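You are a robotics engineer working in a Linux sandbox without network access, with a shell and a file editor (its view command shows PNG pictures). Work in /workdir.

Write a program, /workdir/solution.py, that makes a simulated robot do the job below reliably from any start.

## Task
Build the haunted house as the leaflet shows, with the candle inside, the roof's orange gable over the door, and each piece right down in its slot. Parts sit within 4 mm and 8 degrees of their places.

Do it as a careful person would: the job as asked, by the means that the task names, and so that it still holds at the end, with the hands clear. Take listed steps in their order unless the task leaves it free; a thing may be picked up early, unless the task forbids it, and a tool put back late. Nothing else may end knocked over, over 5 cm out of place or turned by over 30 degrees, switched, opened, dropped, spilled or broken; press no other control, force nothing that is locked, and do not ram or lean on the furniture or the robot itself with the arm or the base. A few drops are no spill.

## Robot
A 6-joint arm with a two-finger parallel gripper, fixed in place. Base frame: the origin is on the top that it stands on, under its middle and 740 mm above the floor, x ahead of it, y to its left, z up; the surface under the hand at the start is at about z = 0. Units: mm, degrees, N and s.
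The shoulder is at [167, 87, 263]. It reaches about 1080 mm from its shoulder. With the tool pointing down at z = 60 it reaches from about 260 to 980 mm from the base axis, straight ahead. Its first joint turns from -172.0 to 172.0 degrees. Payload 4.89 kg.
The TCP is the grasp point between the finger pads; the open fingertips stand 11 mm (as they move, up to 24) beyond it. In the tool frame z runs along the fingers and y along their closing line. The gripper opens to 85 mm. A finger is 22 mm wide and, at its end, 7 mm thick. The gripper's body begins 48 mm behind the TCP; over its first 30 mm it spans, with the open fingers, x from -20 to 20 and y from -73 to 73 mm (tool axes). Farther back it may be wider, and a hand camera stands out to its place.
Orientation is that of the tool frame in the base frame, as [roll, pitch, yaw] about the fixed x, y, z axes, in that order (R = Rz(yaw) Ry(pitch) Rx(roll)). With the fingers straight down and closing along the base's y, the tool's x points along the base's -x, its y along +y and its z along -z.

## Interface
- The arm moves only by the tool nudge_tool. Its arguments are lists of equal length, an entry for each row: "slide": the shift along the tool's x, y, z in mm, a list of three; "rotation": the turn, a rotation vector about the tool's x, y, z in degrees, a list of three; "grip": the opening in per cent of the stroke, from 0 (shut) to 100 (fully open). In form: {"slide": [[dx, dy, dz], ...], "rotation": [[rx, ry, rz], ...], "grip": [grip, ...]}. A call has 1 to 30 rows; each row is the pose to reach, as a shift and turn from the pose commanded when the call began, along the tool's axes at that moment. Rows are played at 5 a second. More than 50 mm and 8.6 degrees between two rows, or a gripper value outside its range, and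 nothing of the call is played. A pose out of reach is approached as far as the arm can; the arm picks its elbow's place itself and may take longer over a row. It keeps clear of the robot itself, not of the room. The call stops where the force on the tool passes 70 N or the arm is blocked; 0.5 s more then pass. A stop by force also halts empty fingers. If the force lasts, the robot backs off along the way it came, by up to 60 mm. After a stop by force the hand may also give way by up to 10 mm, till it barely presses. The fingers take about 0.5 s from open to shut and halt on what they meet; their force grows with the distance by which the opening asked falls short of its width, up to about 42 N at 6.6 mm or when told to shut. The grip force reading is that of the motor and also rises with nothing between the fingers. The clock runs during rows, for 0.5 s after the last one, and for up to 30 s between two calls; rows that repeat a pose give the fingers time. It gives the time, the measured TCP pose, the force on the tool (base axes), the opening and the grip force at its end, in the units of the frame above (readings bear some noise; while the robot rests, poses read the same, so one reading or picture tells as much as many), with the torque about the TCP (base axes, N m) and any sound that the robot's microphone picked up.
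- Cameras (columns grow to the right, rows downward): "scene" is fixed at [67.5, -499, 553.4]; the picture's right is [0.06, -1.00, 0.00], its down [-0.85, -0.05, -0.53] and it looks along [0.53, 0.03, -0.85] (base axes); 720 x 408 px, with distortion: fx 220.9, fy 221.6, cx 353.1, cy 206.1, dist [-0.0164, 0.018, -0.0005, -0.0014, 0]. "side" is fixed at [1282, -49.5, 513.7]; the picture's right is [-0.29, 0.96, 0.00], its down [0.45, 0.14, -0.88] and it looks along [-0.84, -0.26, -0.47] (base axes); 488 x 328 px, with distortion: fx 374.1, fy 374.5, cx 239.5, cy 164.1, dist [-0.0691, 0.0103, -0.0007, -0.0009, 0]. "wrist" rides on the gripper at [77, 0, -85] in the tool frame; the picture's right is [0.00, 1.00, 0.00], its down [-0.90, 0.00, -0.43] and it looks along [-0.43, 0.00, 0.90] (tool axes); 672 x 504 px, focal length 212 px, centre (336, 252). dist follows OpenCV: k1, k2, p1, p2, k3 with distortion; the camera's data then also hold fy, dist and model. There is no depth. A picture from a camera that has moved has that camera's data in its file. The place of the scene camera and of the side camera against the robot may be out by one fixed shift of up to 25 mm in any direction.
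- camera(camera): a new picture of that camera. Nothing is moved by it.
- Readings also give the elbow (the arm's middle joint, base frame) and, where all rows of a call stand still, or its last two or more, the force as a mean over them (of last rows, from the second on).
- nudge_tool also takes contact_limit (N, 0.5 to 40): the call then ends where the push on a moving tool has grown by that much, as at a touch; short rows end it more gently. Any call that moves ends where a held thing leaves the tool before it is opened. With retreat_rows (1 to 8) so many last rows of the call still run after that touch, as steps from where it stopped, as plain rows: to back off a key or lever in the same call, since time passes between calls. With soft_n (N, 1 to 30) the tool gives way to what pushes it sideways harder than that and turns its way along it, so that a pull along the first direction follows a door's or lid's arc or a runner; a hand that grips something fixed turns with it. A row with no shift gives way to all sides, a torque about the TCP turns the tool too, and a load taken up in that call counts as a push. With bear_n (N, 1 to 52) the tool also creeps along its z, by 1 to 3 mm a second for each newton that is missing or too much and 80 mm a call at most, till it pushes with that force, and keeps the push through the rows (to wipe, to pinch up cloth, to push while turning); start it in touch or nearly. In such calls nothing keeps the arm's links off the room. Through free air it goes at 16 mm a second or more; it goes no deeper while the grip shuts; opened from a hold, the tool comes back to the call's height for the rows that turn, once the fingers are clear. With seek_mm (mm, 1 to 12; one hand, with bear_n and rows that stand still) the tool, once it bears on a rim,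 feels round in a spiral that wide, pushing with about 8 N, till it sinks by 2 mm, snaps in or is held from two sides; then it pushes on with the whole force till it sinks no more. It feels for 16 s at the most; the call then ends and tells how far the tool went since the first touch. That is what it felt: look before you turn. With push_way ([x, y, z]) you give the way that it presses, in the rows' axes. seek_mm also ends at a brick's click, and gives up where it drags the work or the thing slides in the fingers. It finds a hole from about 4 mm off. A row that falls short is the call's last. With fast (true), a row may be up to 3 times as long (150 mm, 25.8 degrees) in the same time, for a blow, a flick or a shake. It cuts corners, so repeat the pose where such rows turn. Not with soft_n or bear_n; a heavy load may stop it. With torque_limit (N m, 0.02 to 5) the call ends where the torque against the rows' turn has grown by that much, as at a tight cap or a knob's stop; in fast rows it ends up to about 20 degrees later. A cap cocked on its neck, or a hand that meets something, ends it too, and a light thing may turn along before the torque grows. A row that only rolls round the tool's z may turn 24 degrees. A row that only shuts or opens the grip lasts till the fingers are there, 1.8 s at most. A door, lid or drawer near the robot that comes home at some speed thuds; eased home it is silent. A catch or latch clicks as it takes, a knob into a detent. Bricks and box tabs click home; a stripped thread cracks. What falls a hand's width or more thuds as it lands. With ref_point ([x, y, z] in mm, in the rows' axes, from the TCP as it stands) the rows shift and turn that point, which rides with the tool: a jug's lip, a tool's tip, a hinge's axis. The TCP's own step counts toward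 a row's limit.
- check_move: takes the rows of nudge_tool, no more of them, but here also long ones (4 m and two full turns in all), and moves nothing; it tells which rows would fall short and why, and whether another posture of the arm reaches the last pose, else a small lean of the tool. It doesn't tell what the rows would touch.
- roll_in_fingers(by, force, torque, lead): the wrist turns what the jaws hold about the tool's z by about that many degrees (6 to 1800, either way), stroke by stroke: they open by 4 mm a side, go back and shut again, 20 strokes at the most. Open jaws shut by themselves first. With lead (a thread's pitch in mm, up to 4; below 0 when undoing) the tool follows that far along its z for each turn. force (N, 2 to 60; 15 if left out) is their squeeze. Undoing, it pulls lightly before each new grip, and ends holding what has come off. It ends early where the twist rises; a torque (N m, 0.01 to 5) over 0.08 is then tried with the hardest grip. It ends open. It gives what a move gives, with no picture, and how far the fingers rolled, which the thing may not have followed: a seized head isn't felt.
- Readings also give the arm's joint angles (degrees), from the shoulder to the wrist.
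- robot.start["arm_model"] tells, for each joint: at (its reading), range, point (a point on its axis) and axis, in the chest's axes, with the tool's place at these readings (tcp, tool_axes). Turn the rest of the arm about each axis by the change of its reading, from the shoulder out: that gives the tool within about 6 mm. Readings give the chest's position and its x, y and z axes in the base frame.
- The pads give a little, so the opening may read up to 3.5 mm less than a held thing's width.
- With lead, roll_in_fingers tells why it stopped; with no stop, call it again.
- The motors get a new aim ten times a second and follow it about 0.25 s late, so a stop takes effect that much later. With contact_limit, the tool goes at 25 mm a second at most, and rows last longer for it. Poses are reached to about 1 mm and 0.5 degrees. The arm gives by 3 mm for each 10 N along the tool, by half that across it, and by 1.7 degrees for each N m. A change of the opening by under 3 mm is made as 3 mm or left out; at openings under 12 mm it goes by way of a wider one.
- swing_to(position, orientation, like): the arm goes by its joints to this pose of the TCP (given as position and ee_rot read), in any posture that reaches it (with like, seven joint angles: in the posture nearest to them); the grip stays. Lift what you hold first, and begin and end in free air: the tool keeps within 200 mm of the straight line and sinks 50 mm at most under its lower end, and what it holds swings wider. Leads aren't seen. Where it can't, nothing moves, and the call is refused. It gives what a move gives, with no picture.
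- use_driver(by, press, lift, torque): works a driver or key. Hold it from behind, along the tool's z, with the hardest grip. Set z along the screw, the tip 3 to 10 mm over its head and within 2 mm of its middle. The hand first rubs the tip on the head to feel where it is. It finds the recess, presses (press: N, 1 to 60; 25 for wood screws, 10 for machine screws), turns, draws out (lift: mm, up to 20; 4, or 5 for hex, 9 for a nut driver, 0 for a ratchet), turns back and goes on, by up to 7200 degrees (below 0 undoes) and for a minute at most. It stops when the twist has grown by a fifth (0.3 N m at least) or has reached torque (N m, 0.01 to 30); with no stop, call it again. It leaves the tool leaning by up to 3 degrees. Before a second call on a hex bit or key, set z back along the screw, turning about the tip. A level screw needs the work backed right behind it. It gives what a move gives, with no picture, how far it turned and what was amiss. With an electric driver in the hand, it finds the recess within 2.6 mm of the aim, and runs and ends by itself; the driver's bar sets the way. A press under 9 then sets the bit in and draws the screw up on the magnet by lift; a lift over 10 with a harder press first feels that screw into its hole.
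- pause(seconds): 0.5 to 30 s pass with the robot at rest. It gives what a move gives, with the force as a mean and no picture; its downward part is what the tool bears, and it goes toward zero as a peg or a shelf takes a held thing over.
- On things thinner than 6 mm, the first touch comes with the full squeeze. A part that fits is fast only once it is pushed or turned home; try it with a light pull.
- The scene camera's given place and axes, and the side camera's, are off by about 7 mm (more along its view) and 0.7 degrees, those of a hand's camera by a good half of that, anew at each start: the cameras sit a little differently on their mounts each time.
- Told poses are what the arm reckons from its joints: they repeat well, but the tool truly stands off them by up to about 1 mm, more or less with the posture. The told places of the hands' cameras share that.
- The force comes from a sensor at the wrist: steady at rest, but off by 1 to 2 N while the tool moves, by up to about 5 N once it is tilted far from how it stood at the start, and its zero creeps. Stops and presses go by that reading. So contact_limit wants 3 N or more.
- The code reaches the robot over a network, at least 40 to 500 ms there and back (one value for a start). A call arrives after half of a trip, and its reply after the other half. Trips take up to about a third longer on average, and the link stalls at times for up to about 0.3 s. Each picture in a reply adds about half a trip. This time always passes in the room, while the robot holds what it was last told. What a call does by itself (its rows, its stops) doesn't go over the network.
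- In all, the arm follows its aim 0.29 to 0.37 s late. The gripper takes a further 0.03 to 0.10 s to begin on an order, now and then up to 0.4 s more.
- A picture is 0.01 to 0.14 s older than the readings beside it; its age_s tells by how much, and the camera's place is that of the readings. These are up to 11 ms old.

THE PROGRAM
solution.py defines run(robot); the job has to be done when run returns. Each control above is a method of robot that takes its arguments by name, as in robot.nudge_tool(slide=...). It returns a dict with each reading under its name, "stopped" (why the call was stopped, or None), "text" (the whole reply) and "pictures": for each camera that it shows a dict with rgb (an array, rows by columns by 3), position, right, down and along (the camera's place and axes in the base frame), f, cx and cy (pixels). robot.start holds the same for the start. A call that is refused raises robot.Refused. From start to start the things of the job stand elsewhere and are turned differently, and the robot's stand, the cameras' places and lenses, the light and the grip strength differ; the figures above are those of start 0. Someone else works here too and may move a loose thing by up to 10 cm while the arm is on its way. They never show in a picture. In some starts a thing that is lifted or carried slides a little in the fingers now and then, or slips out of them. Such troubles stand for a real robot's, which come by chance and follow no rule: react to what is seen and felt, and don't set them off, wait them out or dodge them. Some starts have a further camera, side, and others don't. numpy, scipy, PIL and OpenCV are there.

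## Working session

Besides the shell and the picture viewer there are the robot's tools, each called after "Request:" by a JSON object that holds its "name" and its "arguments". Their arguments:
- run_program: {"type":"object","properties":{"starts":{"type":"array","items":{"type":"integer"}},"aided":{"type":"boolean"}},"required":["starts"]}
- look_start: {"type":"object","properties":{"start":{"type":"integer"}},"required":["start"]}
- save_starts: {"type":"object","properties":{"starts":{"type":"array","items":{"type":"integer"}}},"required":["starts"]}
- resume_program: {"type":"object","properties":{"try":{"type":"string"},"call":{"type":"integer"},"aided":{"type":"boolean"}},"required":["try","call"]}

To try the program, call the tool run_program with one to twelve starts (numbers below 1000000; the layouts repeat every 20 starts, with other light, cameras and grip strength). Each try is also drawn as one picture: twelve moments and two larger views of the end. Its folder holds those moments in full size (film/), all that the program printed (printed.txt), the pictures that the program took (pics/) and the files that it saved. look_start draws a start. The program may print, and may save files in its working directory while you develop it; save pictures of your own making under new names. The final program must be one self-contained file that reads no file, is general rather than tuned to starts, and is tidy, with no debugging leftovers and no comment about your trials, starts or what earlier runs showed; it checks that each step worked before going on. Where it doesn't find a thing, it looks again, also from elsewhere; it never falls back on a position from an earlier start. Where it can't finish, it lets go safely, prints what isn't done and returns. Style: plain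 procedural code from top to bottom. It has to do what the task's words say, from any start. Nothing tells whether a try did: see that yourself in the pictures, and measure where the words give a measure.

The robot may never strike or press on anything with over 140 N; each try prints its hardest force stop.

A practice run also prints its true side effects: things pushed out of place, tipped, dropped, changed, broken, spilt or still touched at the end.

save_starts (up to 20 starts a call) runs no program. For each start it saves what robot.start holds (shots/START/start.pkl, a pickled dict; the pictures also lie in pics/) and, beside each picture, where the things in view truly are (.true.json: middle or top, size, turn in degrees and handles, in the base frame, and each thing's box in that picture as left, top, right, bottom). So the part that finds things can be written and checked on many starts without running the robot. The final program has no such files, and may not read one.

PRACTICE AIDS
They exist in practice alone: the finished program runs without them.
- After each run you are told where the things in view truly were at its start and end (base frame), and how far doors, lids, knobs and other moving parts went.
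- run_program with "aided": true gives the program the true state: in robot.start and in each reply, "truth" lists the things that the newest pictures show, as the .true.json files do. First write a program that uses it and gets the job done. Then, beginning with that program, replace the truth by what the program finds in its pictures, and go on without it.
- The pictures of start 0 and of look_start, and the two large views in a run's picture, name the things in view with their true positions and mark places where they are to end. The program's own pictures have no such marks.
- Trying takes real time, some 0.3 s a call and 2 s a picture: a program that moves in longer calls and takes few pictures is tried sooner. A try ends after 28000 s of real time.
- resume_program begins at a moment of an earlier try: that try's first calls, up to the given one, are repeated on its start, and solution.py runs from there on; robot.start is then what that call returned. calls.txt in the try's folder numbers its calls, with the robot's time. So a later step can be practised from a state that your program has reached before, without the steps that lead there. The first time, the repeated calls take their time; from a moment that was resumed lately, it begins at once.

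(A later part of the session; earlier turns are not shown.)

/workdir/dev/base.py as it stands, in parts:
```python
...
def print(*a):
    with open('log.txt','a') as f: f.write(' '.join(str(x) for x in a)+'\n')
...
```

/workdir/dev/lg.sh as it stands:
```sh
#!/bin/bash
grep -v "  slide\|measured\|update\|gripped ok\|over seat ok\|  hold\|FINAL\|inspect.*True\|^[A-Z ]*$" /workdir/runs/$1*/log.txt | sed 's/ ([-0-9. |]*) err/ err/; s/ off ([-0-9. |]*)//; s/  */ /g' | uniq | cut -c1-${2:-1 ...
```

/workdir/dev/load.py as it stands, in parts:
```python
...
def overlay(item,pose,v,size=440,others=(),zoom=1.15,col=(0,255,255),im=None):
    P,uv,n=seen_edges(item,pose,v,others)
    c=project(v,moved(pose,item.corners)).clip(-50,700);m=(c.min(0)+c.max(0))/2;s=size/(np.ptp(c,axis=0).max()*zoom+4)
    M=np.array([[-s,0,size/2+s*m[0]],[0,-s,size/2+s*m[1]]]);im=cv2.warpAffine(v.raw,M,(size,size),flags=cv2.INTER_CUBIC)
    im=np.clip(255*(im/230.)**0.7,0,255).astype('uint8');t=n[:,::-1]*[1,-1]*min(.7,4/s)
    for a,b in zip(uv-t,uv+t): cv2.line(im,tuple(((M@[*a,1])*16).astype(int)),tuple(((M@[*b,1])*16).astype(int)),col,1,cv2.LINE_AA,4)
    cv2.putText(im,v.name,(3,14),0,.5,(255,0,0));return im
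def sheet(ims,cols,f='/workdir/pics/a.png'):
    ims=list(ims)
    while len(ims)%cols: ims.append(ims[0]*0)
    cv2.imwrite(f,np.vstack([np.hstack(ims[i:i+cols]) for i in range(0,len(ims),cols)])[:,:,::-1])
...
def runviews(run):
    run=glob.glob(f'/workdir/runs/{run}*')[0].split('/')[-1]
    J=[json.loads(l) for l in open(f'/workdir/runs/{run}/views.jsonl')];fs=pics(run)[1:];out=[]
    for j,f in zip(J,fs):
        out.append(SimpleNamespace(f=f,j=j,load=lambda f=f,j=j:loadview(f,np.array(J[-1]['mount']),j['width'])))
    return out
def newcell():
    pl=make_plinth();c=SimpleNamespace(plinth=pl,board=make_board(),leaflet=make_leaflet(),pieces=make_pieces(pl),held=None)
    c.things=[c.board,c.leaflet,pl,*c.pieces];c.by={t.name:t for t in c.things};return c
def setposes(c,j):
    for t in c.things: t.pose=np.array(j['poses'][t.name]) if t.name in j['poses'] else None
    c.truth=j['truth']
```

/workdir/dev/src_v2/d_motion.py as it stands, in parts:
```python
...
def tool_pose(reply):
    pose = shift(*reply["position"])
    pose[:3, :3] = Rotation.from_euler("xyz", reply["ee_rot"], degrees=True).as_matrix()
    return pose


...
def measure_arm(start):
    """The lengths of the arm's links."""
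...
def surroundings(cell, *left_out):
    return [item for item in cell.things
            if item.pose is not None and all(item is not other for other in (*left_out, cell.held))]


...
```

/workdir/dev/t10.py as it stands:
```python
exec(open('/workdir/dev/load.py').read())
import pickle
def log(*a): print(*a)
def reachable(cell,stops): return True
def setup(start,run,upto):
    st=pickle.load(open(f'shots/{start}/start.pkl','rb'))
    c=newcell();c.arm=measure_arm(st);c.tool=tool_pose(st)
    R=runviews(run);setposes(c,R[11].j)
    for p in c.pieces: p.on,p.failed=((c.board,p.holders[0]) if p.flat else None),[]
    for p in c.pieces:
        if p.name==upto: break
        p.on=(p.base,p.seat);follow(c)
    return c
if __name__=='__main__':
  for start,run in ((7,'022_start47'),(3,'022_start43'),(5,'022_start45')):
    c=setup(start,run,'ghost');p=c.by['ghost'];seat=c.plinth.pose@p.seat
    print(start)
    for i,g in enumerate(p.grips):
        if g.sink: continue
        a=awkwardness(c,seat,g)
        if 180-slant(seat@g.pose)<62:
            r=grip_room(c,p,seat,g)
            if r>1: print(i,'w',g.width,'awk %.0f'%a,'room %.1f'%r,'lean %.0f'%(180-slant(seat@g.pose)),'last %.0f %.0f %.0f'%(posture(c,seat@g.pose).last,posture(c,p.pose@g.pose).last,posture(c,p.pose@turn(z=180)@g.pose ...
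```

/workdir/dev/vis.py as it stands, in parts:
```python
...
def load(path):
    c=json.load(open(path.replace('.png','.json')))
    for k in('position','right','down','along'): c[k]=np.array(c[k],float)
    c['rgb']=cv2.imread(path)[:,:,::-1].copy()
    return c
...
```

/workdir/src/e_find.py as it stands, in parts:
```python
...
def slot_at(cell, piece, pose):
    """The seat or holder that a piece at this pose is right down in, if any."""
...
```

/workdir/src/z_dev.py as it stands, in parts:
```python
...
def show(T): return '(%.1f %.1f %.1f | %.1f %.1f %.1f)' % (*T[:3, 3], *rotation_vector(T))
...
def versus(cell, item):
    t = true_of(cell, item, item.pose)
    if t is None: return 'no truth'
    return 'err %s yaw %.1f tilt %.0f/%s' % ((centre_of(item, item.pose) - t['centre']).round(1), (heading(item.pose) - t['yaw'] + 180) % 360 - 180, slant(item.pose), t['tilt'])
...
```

```bash
cd /workdir && dev/lg.sh 023_start44 | tail -n +7 | grep -v "shut\|board err\|tested [23] \|SOUND\|hover\|practice\|gap -\?0"
```

```text
 confirm candle fit 0.74 paint 0.86 loose err [-0.4 -0.5 -0.8] yaw -65.4 tilt 1/0
 gripped SLID d=[ 1.8 -0.1 -2.5] tilt 2/1 w=35.7
DROPPED candle from K [-146. -82. 76.]
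 search candle 20 [ 586. -223. 0.] [0.78, 0.78, 0.78, 0.76]
 confirm candle fit 0.78 paint 0.80 loose err [-0.5 0.3 -0.7] yaw 70.1 tilt 0/0
 plan candle tested 7 [(20, 19, 0, 'seat', 'w36', 'lean 0 0', 'room 6.4 5.5')]
 gap -1.0 (-0.2 0.2 1.0 | -0.1 -0.1 0.3) F=[-0.8, 0.2, 1.8] w=35.3 g=32 STOP
 confirm candle fit 0.78 paint 0.92 plinth err [-0.5 0. -0.2] yaw 63.4 tilt 1/0
DROPPED door wall from K [-215. 135. 157.]
 search door wall 36 [ 655. -440. 0.] [0.8, 0.8, 0.79, 0.49]
 confirm door wall fit 0.76 paint 0.68 plinth err [ 0.1 -0.4 -0.7] yaw -0.3 tilt 0/0
DROPPED window wall from K [-120. 80. 126.]
 search window wall 51 [ 560. -385. 0.] [0.74, 0.74, 0.56, 0.56]
 confirm window wall fit 0.78 paint 0.64 loose err [ 0.3 -0.2 -0.2] yaw 0.2 tilt 132/132
SETBACK no grip reaches the window wall
SKIP window wall
DROPPED trunk from K [289. 103. 177.]
 search trunk 65 [ 150. -407. 0.] [0.62, 0.63, 0.39, 0.39]
 confirm trunk fit 0.61 paint 0.76 loose err [-0.4 0.1 -0.2] yaw 0.5 tilt 68/68
 plan trunk tested 17 [(20, 212, 0, 'seat', 'w5', 'lean 38 30', 'room 8.0 8.0')]
 gap 8.6 (-4.1 0.2 -7.6 | 0.3 -0.0 0.0) F=[-0.8, -0.6, 0.8] w=4.8 g=30 STOP
 confirm trunk fit 0.61 paint 0.67 plinth err [-0.1 -0.6 -0. ] yaw -0.5 tilt 0/0
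 plan crown tested 4 [(20, 2, 0, 'seat', 'w5', 'lean 10 10', 'room 8.0 8.0')]
DROPPED crown from K [120. 36. 201.]
 search crown 81 [ 320. -341. 0.] [0.73, 0.73, 0.73, 0.72]
 confirm crown fit 0.71 paint 0.87 loose err [-0.7 0. 0.3] yaw -179.5 tilt 84/84
 plan crown tested 80 [(20, 270, 1, 'seat', 'w20', 'lean 43 45', 'room 1.8 1.8')]
SETBACK there is no clear way for the arm
 confirm crown fit 0.70 paint 0.85 loose err [-0.6 0.1 0.7] yaw -179.4 tilt 84/84
 plan crown tested 49 [(20, 273, 0, 'seat', 'w20', 'lean 43 45', 'room 2.2 7.5')]
SETBACK there is no clear way for the arm
 confirm crown fit 0.71 paint 0.83 loose err [-0.7 -0.2 0.1] yaw -179.5 tilt 84/84
 plan crown tested 60 [(20, 273, 0, 'seat', 'w20', 'lean 43 45', 'room 1.8 7.5')]
SETBACK there is no clear way for the arm
 confirm crown fit 0.72 paint 0.85 loose err [-0.9 -0.2 0.1] yaw -179.4 tilt 84/84
 plan crown tested 87 [(20, 270, 1, 'seat', 'w20', 'lean 43 45', 'room 1.8 1.8')]
SETBACK there is no clear way for the arm
 confirm crown fit 0.71 paint 0.85 loose err [-0.8 -0.1 -0. ] yaw -179.6 tilt 84/84
 plan crown tested 87 [(20, 270, 1, 'seat', 'w20', 'lean 43 45', 'room 1.8 1.8')]
SETBACK there is no clear way for the arm
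 confirm crown fit 0.71 paint 0.85 loose err [-0.8 -0.1 0.4] yaw -179.4 tilt 84/84
 plan crown tested 87 [(20, 270, 1, 'seat', 'w20', 'lean 43 45', 'room 1.8 1.8')]
SETBACK there is no clear way for the arm
 confirm crown fit 0.72 paint 0.85 loose err [-0.7 -0. 0.2] yaw -179.4 tilt 84/84
 plan crown tested 71 [(20, 273, 0, 'seat', 'w20', 'lean 43 45', 'room 1.8 7.5')]
SETBACK there is no clear way for the arm
SKIP crown
DROPPED gravestone from K [-158. -47. 154.]
 search gravestone 125 [ 598. -258. 0.] [0.83, 0.83, 0.83, 0.83]
 confirm gravestone fit 0.84 paint 0.70 loose err [-0.4 -0.7 -0.4] yaw -179.9 tilt 89/90
SETBACK no grip reaches the gravestone
SKIP gravestone
 plan ghost tested 127 [(22, 217, 4, 'holder', 'w28', 'lean 0 0', 'room 8.0 8.0'), (4, 73, 0, 'seat', 'w5', 'lean 0 0', 'room 8.0 7.7')]
SETBACK the fingers did not get the ghost
 plan ghost tested 147 [(22, 219, 4, 'holder', 'w28', 'lean 15 15', 'room 8.0 8.0'), (4, 73, 0, 'seat', 'w5', 'lean 0 0', 'room 8.0 7.7')]
SETBACK the fingers did not get the ghost
 plan ghost tested 146 [(22, 295, 4, 'holder', 'w41', 'lean 15 15', 'room 8.0 8.0'), (4, 73, 0, 'seat', 'w5', 'lean 0 0', 'room 8.0 7.7')]
DROPPED ghost from K [374. 130. 80.]
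 search ghost 148 [ 65. -434. 0.] [0.21, 0.18, 0.17, 0.17]
 search ghost 151 [ 170. -364. 0.] [0.73, 0.73, 0.73, 0.71]
 confirm ghost fit 0.76 paint 0.64 loose err [-0.2 -0. 0.5] yaw 179.7 tilt 113/112
SETBACK no grip reaches the ghost
SKIP ghost
 plan right fence tested 4 [(20, 169, 0, 'seat', 'w60', 'lean 0 0', 'room 8.0 6.3')]
DROPPED right fence from K [-189. -31. 83.]
 search right fence 165 [ 629. -274. 0.] [0.69, 0.69, 0.69, 0.69]
 plan right fence tested 18 [(20, 215, 0, 'seat', 'w60', 'lean 15 15', 'room 8.0 8.0')]
 gap 10.0 (-2.2 0.1 -9.8 | -0.2 -0.1 0.0) F=[0.1, 0.4, 0.2] w=60.1 g=32 STOP
 confirm right fence fit 0.73 paint 0.34 plinth err [ 0.1 -0.6 -0.1] yaw -0.6 tilt 0/0
 plan left fence tested 4 [(22, 169, 0, 'seat', 'w60', 'lean 0 0', 'room 8.0 6.3')]
DROPPED left fence from K [-284. -31. 78.]
 search left fence 180 [ 724. -275. 0.] [0.69, 0.69, 0.69, 0.69]
 plan left fence tested 6 [(22, 168, 0, 'seat', 'w60', 'lean 0 0', 'room 8.0 8.0')]
SETBACK there is no clear way for the arm
 plan left fence tested 27 [(22, 170, 0, 'seat', 'w60', 'lean 15 15', 'room 8.0 8.0')]
 gap 9.7 (2.3 -0.2 -9.5 | 0.1 -0.0 -0.1) F=[0.4, 0.5, 0.6] w=60.1 g=32 STOP
 confirm left fence fit 0.63 paint 0.28 plinth err [-0.6 -0.9 -0.6] yaw 180.0 tilt 0/0
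```

```bash
cd /workdir && cat > dev/t13.py <<'E'
__name__='x'
exec(open('/workdir/dev/t10.py').read())
def state(run,name,n):
    """cell as it was when the piece had been confirmed after view n"""
    R=runviews(run);c=newcell();s=int(run.split('start')[1])%20
    st=pickle.load(open(f'shots/{s}/start.pkl','rb'));c.arm=measure_arm(st);c.tool=tool_pose(st)
    setposes(c,R[n].j)
    for p in c.pieces:
        p.failed=[];p.on=slot_at(c,p,p.pose) if p.pose is not None else None
    return c,c.by[name],R
CASES=(('023_start48','door wall',38),('023_start48','crown',97),('023_start44','window wall',53),('023_start44','gravestone',127),('023_start44','ghost',153),('023_start44','crown',83))
E
cat > /tmp/a.py <<'E'
exec(open('dev/t13.py').read())
ims=[]
for run,name,n in CASES:
    c,p,R=state(run,name,n)
    ims+=[overlay(p,p.pose,R[i].load(),400,surroundings(c,p),2.0 if 'wall' in name else 3) for i in (n-2,n-1)]
    print(name,show(inv(c.plinth.pose)@p.pose),versus(c,p))
sheet(ims,4)
E
python /tmp/a.py
```

```text
door wall (-283.2 86.1 96.6 | -2.8 -131.6 -1.8) err [ 0.1 -2.4  0.4] yaw 0.6 tilt 132/132
crown (243.0 -0.9 21.4 | 30.0 69.8 -0.4) err [-0.4 -1.5 -0.6] yaw -1.9 tilt 76/77
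window wall (-238.4 80.0 96.1 | 0.3 -131.8 -0.0) err [ 0.3 -0.2 -0.2] yaw 0.2 tilt 132/132
gravestone (-181.4 -66.0 8.2 | -65.9 -71.9 73.9) err [-0.4 -0.7 -0.4] yaw -179.9 tilt 89/90
ghost (357.3 128.6 37.0 | -148.1 5.0 98.9) err [-0.2 -0.   0.5] yaw 179.7 tilt 113/112
crown (170.2 20.6 14.5 | 5.5 -100.1 -100.7) err [-0.7  0.   0.3] yaw -179.5 tilt 84/84
```

View /workdir/pics/a.png

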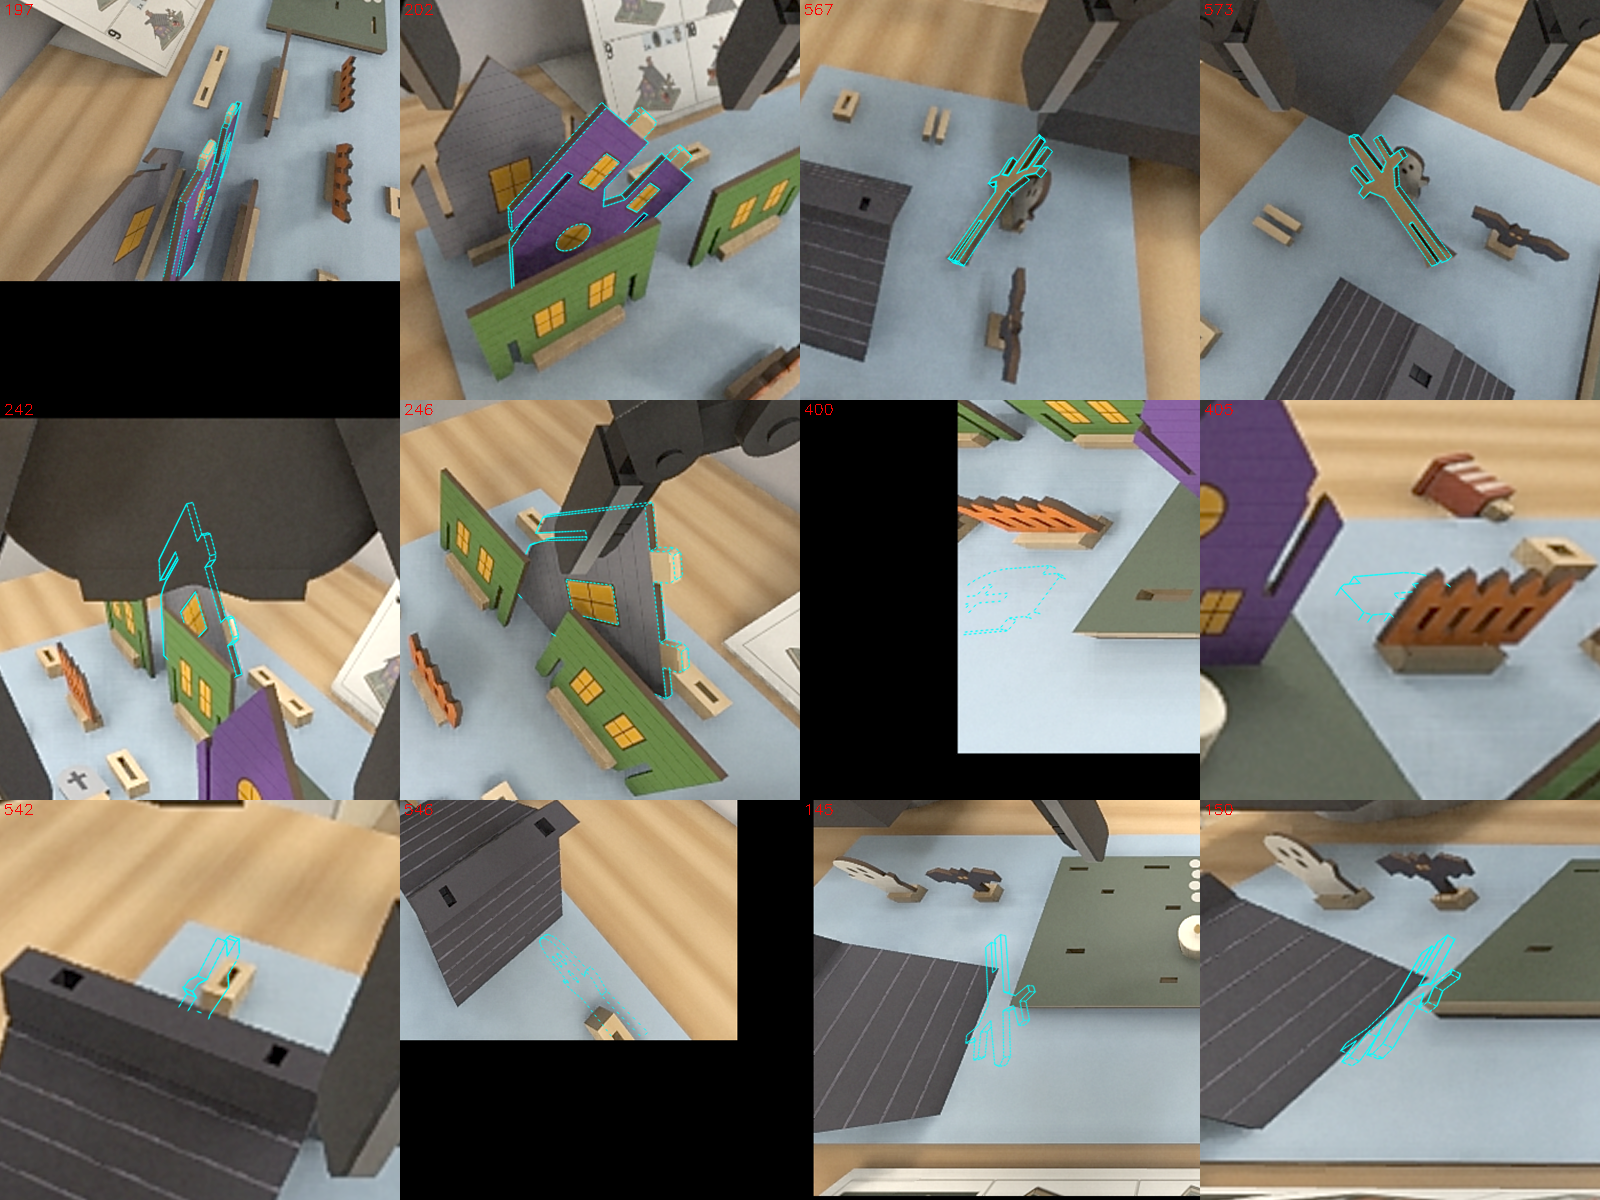

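```bash
cd /workdir && sed -i "s#def pics(run): .*#def pics(run): return sorted(glob.glob(f'/workdir/runs/{run}/pics/*wrist.png'),key=lambda f:int(f.split('/')[-1].split('_')[0]))#" dev/load.py && grep -A4 "plan ghost" runs/023_start44/log.txt | grep -v "plan\|SETB" | cut -c1-170; cat > /tmp/a.py <<'E'
exec(open('dev/t13.py').read())
ims=[]
for run,name,n in CASES[3:]:
    c,p,R=state(run,name,n)
    ims+=[overlay(p,p.pose,R[i].load(),330,surroundings(c,p),3) for i in (n-2,n-1)]
R=runviews('023_start44')
k=[i for i,r in enumerate(R) if r.j['held']=='ghost'];print(k)
ims+=[cv2.resize(cv2.imread(R[i].f)[::-1,::-1,::-1][:,84:588],(330,330)) for i in (k[0],k[0]-1,k[0]-2)]
R=runviews('023_start48')
ims+=[cv2.resize(cv2.imread(R[i].f)[::-1,::-1,::-1][:,84:588],(330,330)) for i in (8,9,95)]
sheet(ims,6)
E
python /tmp/a.py
```

```text
  shut F=[-0.9, -0.5, 2.6] w=31.9 g=32 off (-0.1 0.4 -0.8 | 0.1 -0.3 0.0)
   update plinth 0.88 (-0.1 -0.0 0.0 | 0.0 0.0 0.0) err [-0.2 -0.8 -0. ] yaw -0.1 tilt 0/0
  inspect door wall 0.81 share 1.07 True err [-0.2 -0.8 -0. ] yaw -0.1 tilt 0/0
--
  shut F=[-0.5, -0.1, 2.8] w=32.3 g=32 off (0.1 -0.2 -0.7 | 0.2 -0.0 -0.3)
   update plinth 0.86 (0.1 -0.1 0.0 | 0.0 0.0 -0.0) err [-0.3 -0.7 -0. ] yaw -0.1 tilt 0/0
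  inspect door wall 0.81 share 1.07 True err [-0.2 -0.8 -0. ] yaw -0.1 tilt 0/0
--
  shut F=[-1.2, -0.2, -0.3] w=42.0 g=31 off (-0.4 -0.2 -0.5 | -0.1 0.1 0.2)
  hold 0.69 (0.0 -0.7 -0.2 | -0.5 0.3 -0.7)
  gripped ok d=[-0.2  0.3  0.5] tilt 1/1 w=42.0
[142]
```

View /workdir/pics/a.png

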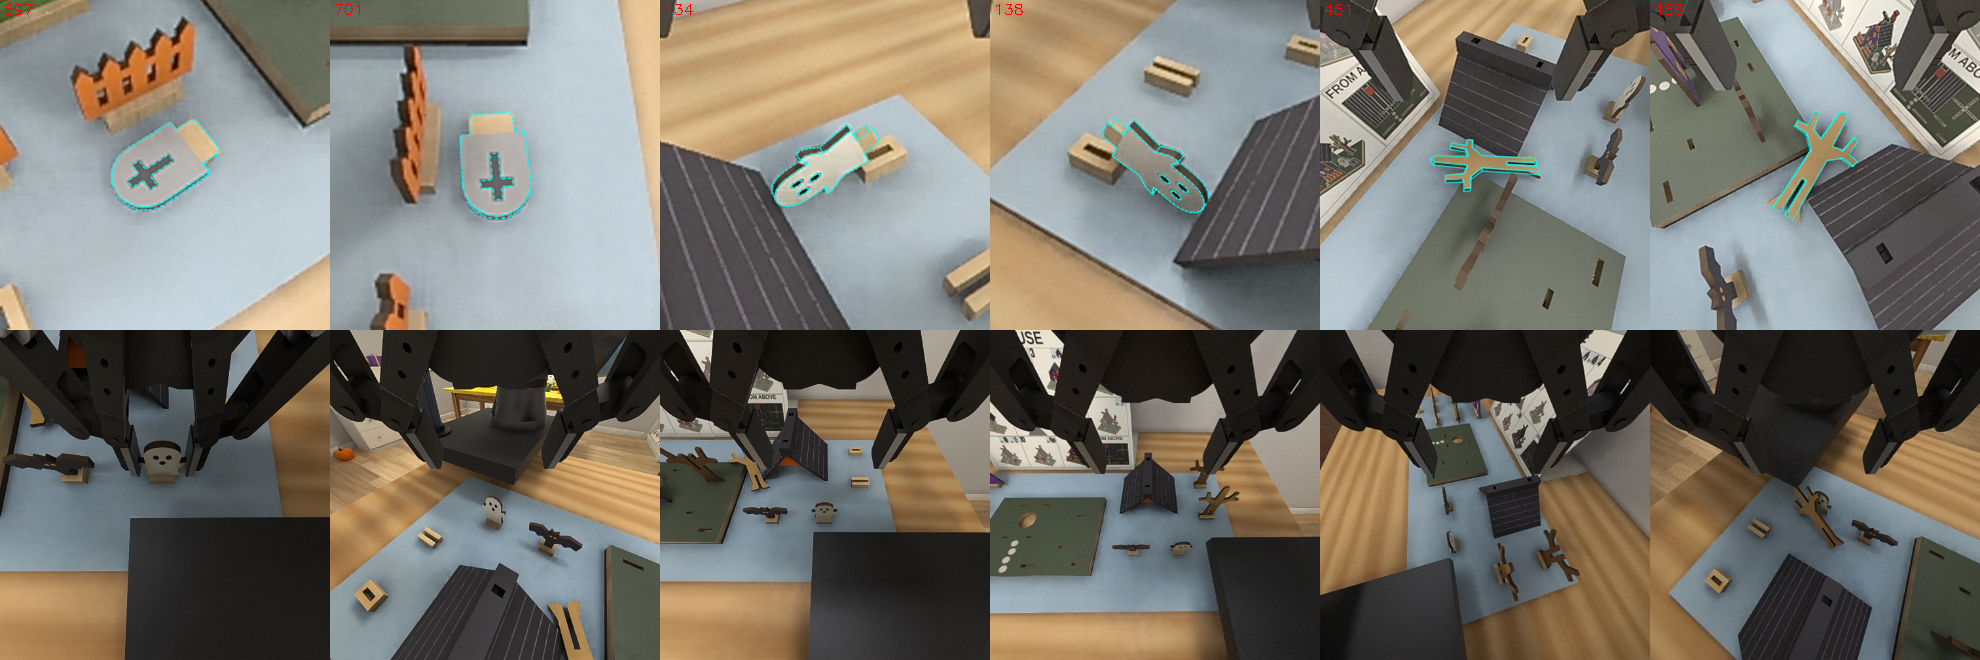

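```bash
cd /workdir && wc -l src/*.py && cat src/a_geo.py src/b_kit.py
```

```text
  209 src/a_geo.py
  149 src/b_kit.py
  296 src/c_vision.py
  179 src/d_motion.py
  235 src/e_find.py
  333 src/f_build.py
   51 src/z_dev.py
 1452 total
"""Builds the haunted house kit in the order of its leaflet.

Every piece is found by matching a drawing of it to the wrist camera's pictures. A grip is
chosen that clears everything near by, the piece is lowered by feel, and its seat is checked
in a new picture. Lengths are in mm, angles in degrees, poses are 4 x 4 matrices.
"""
from functools import lru_cache
from itertools import product
from types import SimpleNamespace

import cv2
import numpy as np
from numpy.linalg import inv, norm
from scipy.optimize import least_squares
from scipy.spatial.transform import Rotation


# ---------------------------------------------------------------- poses

def shift(x=0.0, y=0.0, z=0.0):
    pose = np.eye(4)
    pose[:3, 3] = x, y, z
    return pose


def turn(x=0.0, y=0.0, z=0.0):
    """The pose that turns by this rotation vector."""
    pose = np.eye(4)
    pose[:3, :3] = Rotation.from_rotvec([x, y, z], degrees=True).as_matrix()
    return pose


def rotation_vector(pose):
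    return Rotation.from_matrix(pose[:3, :3]).as_rotvec(degrees=True)


def moved(pose, points):
    return points @ pose[:3, :3].T + pose[:3, 3]


def heading(pose):
    return np.degrees(np.arctan2(pose[1, 0], pose[0, 0]))


def apart(item, pose, other):
    """How far the item's middle moves, and how far it turns, from one pose to the other."""
    return norm(moved(pose, item.middle) - moved(other, item.middle)), norm(rotation_vector(inv(pose) @ other))


def slant(pose):
    """How far a pose's z axis is from the vertical."""
    return np.degrees(np.arccos(np.clip(pose[2, 2], -1, 1)))


# ---------------------------------------------------------------- shapes

def mirrored(*half):
    """A symmetric outline from the x, z pairs of its right half."""
    half = np.reshape(half, (-1, 2)).astype(float)
    return np.vstack([half, half[half[:, 0] > 0][::-1] * [-1, 1]])


def oblong(x, y, length, width):
    return np.array([x, y]) + np.array([[-1, -1], [1, -1], [1, 1], [-1, 1]]) * [length / 2, width / 2]


def oval(x, y, length, width, corners=24):
    angles = np.arange(corners) * 2 * np.pi / corners
    return np.column_stack([x + length / 2 * np.cos(angles), y + width / 2 * np.sin(angles)])


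def edge_samples(start, end, normals, spacing, round_only=False):
    """Points along an edge, each with its direction and the normals of the two faces beside it."""
    length = norm(end - start)
    count = max(1, round(length / spacing))
    return [[*(start + (end - start) * (i + 0.5) / count), *(end - start) / length,
             *normals[0], *normals[1], round_only] for i in range(count)]


def mark(outline, level, axis, side, spacing=3):
    """The edges of something drawn on, or cut into, a face."""
    corners = np.insert(outline, axis, level, axis=1)
    normal = np.eye(3)[axis] * side
    return [sample for start, end in zip(corners, np.roll(corners, -1, axis=0))
            for sample in edge_samples(start, end, (normal, normal), spacing)]


def prism(outline, low, high, axis=1, spacing=3):
    """An outline drawn out along one axis, with its edges and a map of the distance from it."""
    if cv2.contourArea(outline.astype(np.float32), oriented=True) < 0:
        outline = outline[::-1]
    along = np.roll(outline, -1, axis=0) - outline
    sides = np.insert(along[:, ::-1] * [1, -1] / norm(along, axis=1)[:, None], axis, 0, axis=1)
    ends = [np.insert(outline, axis, level, axis=1) for level in (low, high)]
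    edges = []
    for i, side in enumerate(sides):
        for corners, sign in zip(ends, (-1, 1)):
            edges += edge_samples(corners[i], corners[(i + 1) % len(sides)],
                                  (side, sign * np.eye(3)[axis]), spacing)
        edges += edge_samples(ends[0][i], ends[1][i], (side, sides[i - 1]), spacing,
                              side @ sides[i - 1] > 0.85)
    origin = outline.min(axis=0) - 30
    inside = np.zeros((2 * np.ptp(outline, axis=0) + 121).astype(int)[::-1], np.uint8)
    cv2.fillPoly(inside, [np.round((outline - origin) * 32).astype(np.int32)], 1, shift=4)
    distance = (cv2.distanceTransform(1 - inside, cv2.DIST_L2, 5)
                - cv2.distanceTransform(inside, cv2.DIST_L2, 5) + inside) / 2
    corners = np.vstack(ends)
    return SimpleNamespace(axis=axis, origin=origin, distance=distance, edges=edges,
                           corners=corners, low=corners.min(axis=0), high=corners.max(axis=0))


def block(x, y, length, width, low, high, spacing=3):
    return prism(oblong(x, y, length, width), low, high, 2, spacing)


def solid_distance(solid, points):
    """How far points lie outside a prism; below 0 inside it."""
    flat = (np.delete(points, solid.axis, axis=-1) - solid.origin) * 2
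    cell = np.clip(np.round(flat), 0, np.array(solid.distance.shape[::-1]) - 1).astype(int)
    across = solid.distance[cell[..., 1], cell[..., 0]] + np.maximum(norm(flat - cell, axis=-1) - 1, 0) / 2
    depth = points[..., solid.axis]
    beyond = np.maximum(solid.low[solid.axis] - depth, depth - solid.high[solid.axis])
    return np.hypot(np.maximum(across, 0), np.maximum(beyond, 0)) + np.minimum(np.maximum(across, beyond), 0)


def thing(name, solids, marks=(), **more):
    """A rigid thing made of prisms; its pose stays None until it has been seen."""
    edges = np.array([e for solid in solids for e in solid.edges] + list(marks))
    corners = np.vstack([solid.corners for solid in solids])
    low, high = corners.min(axis=0), corners.max(axis=0)
    inner = np.random.default_rng(0).uniform(low, high, (1500, 3))
    inner = inner[np.min([solid_distance(solid, inner) for solid in solids], axis=0) < -1.2][:40]
    return SimpleNamespace(name=name, solids=solids, edges=edges, corners=corners, inner=inner, pose=None,
                           surface=np.vstack([edges[:, :3], corners]), middle=(low + high) / 2, **more)


def placed(item, pose):
    """A copy of a thing at another pose."""
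    return SimpleNamespace(**{**vars(item), "pose": pose})


def grounded(piece, attitude):
    """The piece in this attitude, resting on the table with its middle over the origin."""
    x, y, _ = moved(attitude, piece.middle)
    return shift(-x, -y, -moved(attitude, piece.corners)[:, 2].min()) @ attitude


def distance_to(item, points):
    local = moved(inv(item.pose), points)
    return np.min([solid_distance(solid, local) for solid in item.solids], axis=0)


def clearance(mover, items, enough=30.0):
    """The least gap between a thing and the others or the table, up to `enough`."""
    own = moved(mover.pose, mover.surface)
    least = min(enough, own[:, 2].min())
    for item in items:
        theirs = moved(item.pose, item.surface)
        for body, bounds, points in ((item, theirs, own), (mover, own, theirs)):
            near = ((points > bounds.min(axis=0) - enough) & (points < bounds.max(axis=0) + enough)).all(axis=1)
            if near.any():
                least = min(least, distance_to(body, points[near]).min())
    return least


def open_share(items, points, eye):
    """How much of the way from the eye to each point these things leave open, from 0 to 1."""
    share = np.ones(len(points))
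    for item in items:
        start, way = moved(inv(item.pose), eye), (points - eye) @ item.pose[:3, :3] + 1e-9
        for solid in item.solids:
            bounds = np.sort([(solid.low + 0.3 - start) / way, (solid.high - 0.3 - start) / way], axis=0)
            enter, leave = np.maximum(bounds[0].max(axis=1), 0), np.minimum(bounds[1].min(axis=1), share)
            near = np.flatnonzero(enter < leave)
            steps = np.linspace(enter[near], leave[near], 26)[1:-1]
            inside = solid_distance(solid, start + steps[..., None] * way[near]) < -0.3
            share[near] = np.where(inside, steps, share[near]).min(axis=0)
    return share


def hidden(items, points, eye):
    return open_share(items, points, eye) < 1


def fingertip(opening):
    """How far the fingertips stand beyond the TCP at this opening."""
    return np.sqrt(57.5 ** 2 - (opening / 2 - 5.7) ** 2) - 33


@lru_cache(maxsize=None)
def hand(opening):
    """The gripper with its camera and the wrist, in the tool's frame."""
    y, z = opening / 2, fingertip(opening)
    pad = np.array([[y, z], [y + 7.5, z], [y + 9, z - 38], [y, z - 38]])
    links = np.array([[y + 1, z - 38], [y + 26, z - 39], [y + 32, z - 46], [66 + y / 7, -78],
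                      [60 + y / 7, -92], [5, -92], [5, -72]])
    solids = [prism(pad * [side, 1], -11, 11, 0) for side in (-1, 1)]
    solids += [prism(links * [side, 1], -17, 17, 0, 6) for side in (-1, 1)]
    solids += [block(0, 0, 40, 60, -110, -50, 6), block(-42, 0, 22, 54, -128, -92, 6),
               block(80, 0, 32, 46, -124, -88, 6), block(50, 0, 30, 14, -140, -106, 6),
               prism(oval(0, 0, 78, 78), -200, -110, 2, 12),
               prism(oval(0, 0, 116, 116), -300, -200, 2, 20)]
    return thing("hand", solids)


@lru_cache(maxsize=None)
def jaws(opening):
    """The part of the hand that its own camera sees."""
    return thing("jaws", hand(opening).solids[:5])


# ---------------------------------------------------------------- the kit
# A piece's frame has z up and x along its face, with the origin in the middle of the edge it stands on.
# The plinth's and the board's frames have x to the right and y to the back, seen from the door.

THICK = 5.0
BOARD_TOP, HOLDER_TOP, PLINTH_TOP = 6.0, 18.0, 24.0
FLIP = turn(x=180)


def grips(width, frame, leans, bite, cost=0, yaws=(0, 180)):
    """Ways to pinch along a frame's y axis, the fingertips reaching `bite` beyond its origin."""
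    return [SimpleNamespace(width=width, cost=cost, sink=0,
                            pose=frame @ turn(z=yaw) @ FLIP @ turn(y=lean) @ shift(z=bite - fingertip(width)))
            for lean in leans for yaw in yaws]


def by_faces(*points):
    """Grips on both faces of a flat piece, from all round; the first point is the preferred one."""
    return [grip for i, (x, z) in enumerate(points)
            for grip in grips(THICK, shift(x, 0, z), range(0, 360, 15 if i else 10), 14, 25 * bool(i))]


def by_edges(width, z, spin=0, cost=40, bite=11):
    """Grips across a flat piece. The shallow ones take it off a surface, with a corner of each pad."""
    frame = shift(z=z) @ turn(y=spin) @ turn(z=90)
    ways = grips(width, frame, range(0, 360, 15), bite, cost)
    for face, lean, yaw in product((90, -90), (0, 30, -30, 45, -45, 57, -57), (0, 180)):
        pose = (frame @ turn(y=face) @ shift(z=-THICK / 2) @ turn(z=yaw) @ FLIP @ turn(y=lean)
                @ shift(11 * np.sign(lean), 0, -fingertip(width)))
        ways.append(SimpleNamespace(width=width, cost=cost + 30, sink=4, pose=pose))
    return ways


def flat(name, colour, outline, drawn, **more):
    """A piece cut from plywood and painted alike on both faces."""
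    marks = [e for side in (-1, 1) for shape in drawn for e in mark(shape, side * THICK / 2, 1, side)]
    return thing(name, [prism(outline, -THICK / 2, THICK / 2, spacing=2.5)], marks, colour=colour, flat=True,
                 alike=[np.eye(4), turn(z=180)], rests=[turn(x=90), turn(x=-90)], **more)


def make_plinth():
    slots = [(-66, -13, 16.4), (-14, -13, 16.4), (-66, 63, 16.4), (-14, 63, 16.4), (79, 35, 18.4),
             (60, -34, 14.4), (100, -66, 22.4), (-88, -68, 30.4), (8, -68, 30.4)]
    drawn = [oblong(x, y, length, 5.4) for x, y, length in slots] + [oval(-40, 25, 38, 38)]
    drawn += [oval(x, y, 14, 12, 12) for x, y in ((-40.5, -26.4), (-37.5, -42.1), (-40.5, -57.8), (-37.5, -73.4))]
    return thing("plinth", [block(0, 0, 250, 170, BOARD_TOP, PLINTH_TOP, 5)],
                 [e for shape in drawn for e in mark(shape, PLINTH_TOP, 2, 1, 4)], colour=(74, 79, 63),
                 flat=False, rests=[np.eye(4)])


def make_board():
    """The board with the holders that the flat pieces are supplied in."""
    holders = [(-215, 135, 82), (-360, 135, 82), (-215, 50, 60), (-360, 50, 60), (-190, -30, 44), (-285, -30, 44),
               (-375, -30, 36), (205, -40, 23), (300, -40, 28), (375, 130, 32), (375, 40, 36)]
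    solids = [block(x, y, length, 19, BOARD_TOP, HOLDER_TOP, 5) for x, y, length in holders]
    solids += [block(-290, -95, 23, 23, BOARD_TOP, HOLDER_TOP, 5), block(0, 20, 860, 320, 0, BOARD_TOP, 10)]
    return thing("board", solids, colour=None)


def make_leaflet():
    """The room to leave for the leaflet on its easel behind the board, and for the wall behind that."""
    return thing("leaflet", [prism(np.array([[192.0, 0], [390, 0], [390, 270]]), -215, 265, 0, 12),
                             prism(oblong(440, 350, 100, 700), -800, 800, 0, 200)], colour=None)


def make_pieces(plinth):
    """The pieces in the leaflet's order. Each has a seat on its base, and holders that it fits, its own first."""
    gable = (0, 135.4, 37, 95, 39.5, 82, 40.3, 74, 40.3, 39, 45.7, 39, 45.7, 84.8, 56, 73.5, 56, 0,
             34, 0, 34, -8.4, 32, -11.4, 20, -11.4, 18, -8.4, 18, 0)
    gable_grips = by_faces((0, 97), (0, 62), (-28, 22), (28, 22)) + by_edges(76, 93) + by_edges(76, 99)
    gable_holders = [shift(-215, 135, HOLDER_TOP), shift(-360, 135, HOLDER_TOP)]
    rails = [shift(-215, 50, BOARD_TOP), shift(-360, 50, BOARD_TOP)]
    candle = thing("candle", [prism(oval(0, 0, 36, 36), 0, 33.3, 2), prism(oval(0, 0, 6, 6, 12), 39, 48, 2)],
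                   colour=(215, 200, 167), flat=False, alike=[turn(z=z) for z in range(0, 360, 90)],
                   rests=[np.eye(4), turn(y=90)], base=plinth, seat=shift(-40, 25, 12), holders=[],
                   grips=grips(36, shift(z=26), (0,), 8.5, 0, range(0, 360, 15))
                   + grips(36, shift(z=17), (-135, -90, -45, 45, 90, 135), 8, 20, range(0, 360, 15)))
    door_wall = flat("door wall", (74, 46, 90), mirrored(*gable, 12, 0, 12, 37, 0, 48),
                     [oval(0, 76, 24, 24), oblong(-26, 30, 14, 22), oblong(26, 30, 14, 22)],
                     base=plinth, seat=shift(-40, -13, PLINTH_TOP), holders=gable_holders, grips=gable_grips)
    window_wall = flat("window wall", (90, 85, 86), mirrored(*gable), [oblong(0, 45, 26, 38)],
                       base=plinth, seat=shift(-40, 63, PLINTH_TOP), holders=gable_holders[::-1], grips=gable_grips)
    side_walls = [flat(f"{side} wall", (69, 92, 40),
                       mirrored(52, 78, 52, 0, 44, 0, 40.7, 6, 40.7, 39, 35.3, 39, 35.3, 6, 32, 0),
                       [oblong(-16, 39.5, 16, 26), oblong(16, 39.5, 16, 26)],
                       base=plinth, seat=shift(x, 25, PLINTH_TOP) @ turn(z=-90),
                       holders=[rail @ stood for rail in rails[::order]
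                                for stood in (np.eye(4), shift(-39, 0, 52) @ turn(y=90), shift(39, 0, 52) @ turn(y=-90))],
                       grips=by_faces((0, 46), (-20, 50), (20, 50), (0, 28)) + by_edges(78, 39, 90))
                  for side, x, order in (("right", 3, 1), ("left", -83, -1))]
    panels = [shift(48 * side, y, 24) @ turn(y=48 * side) @ turn(x=90) for side in (-1, 1) for y in (-32, 0, 32)]
    roof = thing("roof", [prism(mirrored(9, 91.6, 9, 71, 73, 0, 66.5, 0, 0, 73.5), -58, 58, spacing=4)],
                 mark(oblong(0, 36, 9.4, 9.4), 91.6, 2, 1) + mark(oblong(0, -40, 9.4, 5.4), 91.6, 2, 1)
                 + [e for side in (-1, 1) for e in mark(mirrored(0, 73.5, 20, 51.5), 58 * side, 1, side)],
                 colour=(45, 42, 43), flat=False, alike=[np.eye(4)],
                 rests=[np.eye(4), turn(x=90), turn(x=-90), turn(y=125), turn(y=-125)],
                 base=plinth, seat=shift(-40, 25, 84.3), holders=[],
                 grips=grips(18, shift(z=83) @ turn(z=90), range(-30, 31, 10), 9.5)
                 + [grip for y in (-35, 35) for grip in grips(18, shift(0, y, 83) @ turn(z=90), range(-90, 91, 15), 2, 40)]
                 + [grip for panel in panels for grip in grips(THICK, panel, range(0, 360, 15), 10, 40)])
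    bat = flat("bat", (40, 33, 32),
               mirrored(0, 35, 2, 35, 4, 40, 6, 32, 8, 30, 19, 38, 35, 34, 33, 21, 26, 22, 20, 17, 13, 20, 6.5, 15,
                        6, 0, 4.5, 0, 4.5, -6, 3, -9), [oval(x, 26.5, 4.4, 4.4, 8) for x in (-2.6, 2.6)],
               base=roof, seat=shift(0, -40, 91.6), holders=[shift(205, -40, HOLDER_TOP)],
               grips=by_faces((0, 22), (-18, 27), (18, 27)) + by_edges(69, 28) + by_edges(12, 5))
    stripes = [e for side in (-1, 1) for z in (8, 17.5, 27) for e in mark(oblong(0, z, 19, 4.7), 10 * side, 0, side)]
    chimney = thing("chimney", [block(0, 0, 24.6, 24.6, 30.6, 35.5), block(0, 0, 20, 20, 0, 30.6),
                                block(0, 0, 9, 9, -10, 0)],
                    stripes, colour=(134, 66, 50), flat=False, alike=[np.eye(4), turn(z=180)],
                    rests=[np.eye(4), FLIP] + [turn(y=85.5) @ turn(z=z) for z in range(0, 360, 90)],
                    base=roof, seat=shift(0, 36, 91.6), holders=[shift(-290, -95, HOLDER_TOP) @ turn(z=z) for z in (0, 90)],
                    grips=grips(24.6, shift(z=26), (0, 15, -15), 14, 0, range(0, 360, 90))
                    + grips(24.6, shift(z=32), range(0, 360, 15), 3, 30, range(0, 360, 90))
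                    + grips(20, shift(z=15), (90, -90), 7, 30, range(0, 360, 90)))
    trunk = flat("trunk", (70, 48, 31),
                 mirrored(2.7, 37, 2.7, 68, 5, 73, 10, 72, 11, 65, 22, 66, 28, 86, 34, 84, 30, 64, 41, 62, 40, 55,
                          25, 56, 11, 50, 11, 16, 17, 0, 9, 0, 9, -8.4, 7, -11.4), [],
                 base=plinth, seat=shift(79, 35, PLINTH_TOP), holders=[shift(375, 130, HOLDER_TOP)],
                 grips=by_faces((0, 40), (0, 14), (-22, 61), (22, 61)) + by_edges(22, 32))
    crown = flat("crown", (105, 78, 46),
                 mirrored(0, 124, 5, 120, 7.5, 82.5, 20, 85.5, 23.5, 105, 29, 104, 27.5, 86, 39, 84.5, 38, 78,
                          23, 78, 10, 66, 11, 0, 2.7, 0, 2.7, 37), [],
                 base=plinth, seat=shift(79, 35, PLINTH_TOP) @ turn(z=-90),
                 holders=[shift(375, 40, BOARD_TOP), *rails],
                 grips=by_faces((0, 100), (0, 72), (0, 45), (0, 18)) + by_edges(20.5, 52) + by_edges(21, 30))
    gravestone = flat("gravestone", (110, 105, 100),
                      mirrored(0, 42, 6, 40.8, 11.3, 37.3, 14.8, 32, 16, 26, 16, 0, 11, 0, 11, -8.4, 9, -11.4),
                      [mirrored(2, 34.5, 2, 28.5, 7.5, 28.5, 7.5, 24.5, 2, 24.5, 2, 11)],
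                      base=plinth, seat=shift(100, -66, PLINTH_TOP), holders=[shift(-375, -30, HOLDER_TOP)],
                      grips=by_faces((0, 22), (0, 30), (0, 5)) + by_edges(32, 22) + by_edges(32, 12))
    ghost = flat("ghost", (150, 142, 125),
                 mirrored(0, 56, 5.4, 55, 10, 52, 13, 47.4, 14, 42, 14, 29, 21, 31, 20, 26, 14, 19, 17, 0,
                          7, 0, 7, -8.4, 5, -11.4), [oval(x, z, 5, 7, 8) for x, z in ((-5, 41), (5, 41), (0, 31))],
                 base=plinth, seat=shift(60, -34, PLINTH_TOP), holders=[shift(300, -40, HOLDER_TOP), *trunk.holders],
                 grips=by_faces((-4, 40), (4, 40), (0, 28), (0, 10)) + by_edges(28, 42, bite=5) + by_edges(41, 28))
    fence_holders = [shift(-190, -30, HOLDER_TOP), shift(-285, -30, HOLDER_TOP)]
    fences = [flat(f"{side} fence", (150, 72, 35),
                   mirrored(0, 41, 4, 35, 4, 29, 9, 29, 9, 35, 13, 41, 17, 35, 17, 29, 22, 29, 22, 35, 26, 41,
                            30, 35, 30, 0, 15, 0, 15, -8.4, 13, -11.4),
                   [oblong(x, 15, 5, 15) for x in (-19.5, -6.5, 6.5, 19.5)],
                   base=plinth, seat=shift(x, -68, PLINTH_TOP), holders=fence_holders[::order],
                   grips=by_faces((0, 21), (-16, 21), (16, 21)) + by_edges(60, 22, cost=0))
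              for side, x, order in (("right", 8, 1), ("left", -88, -1))]
    pieces = [candle, door_wall, window_wall, *side_walls, roof, bat, chimney, trunk, crown, gravestone, ghost, *fences]
    for piece in pieces:
        piece.rests = [grounded(piece, rest) for rest in piece.rests]
    return pieces
```

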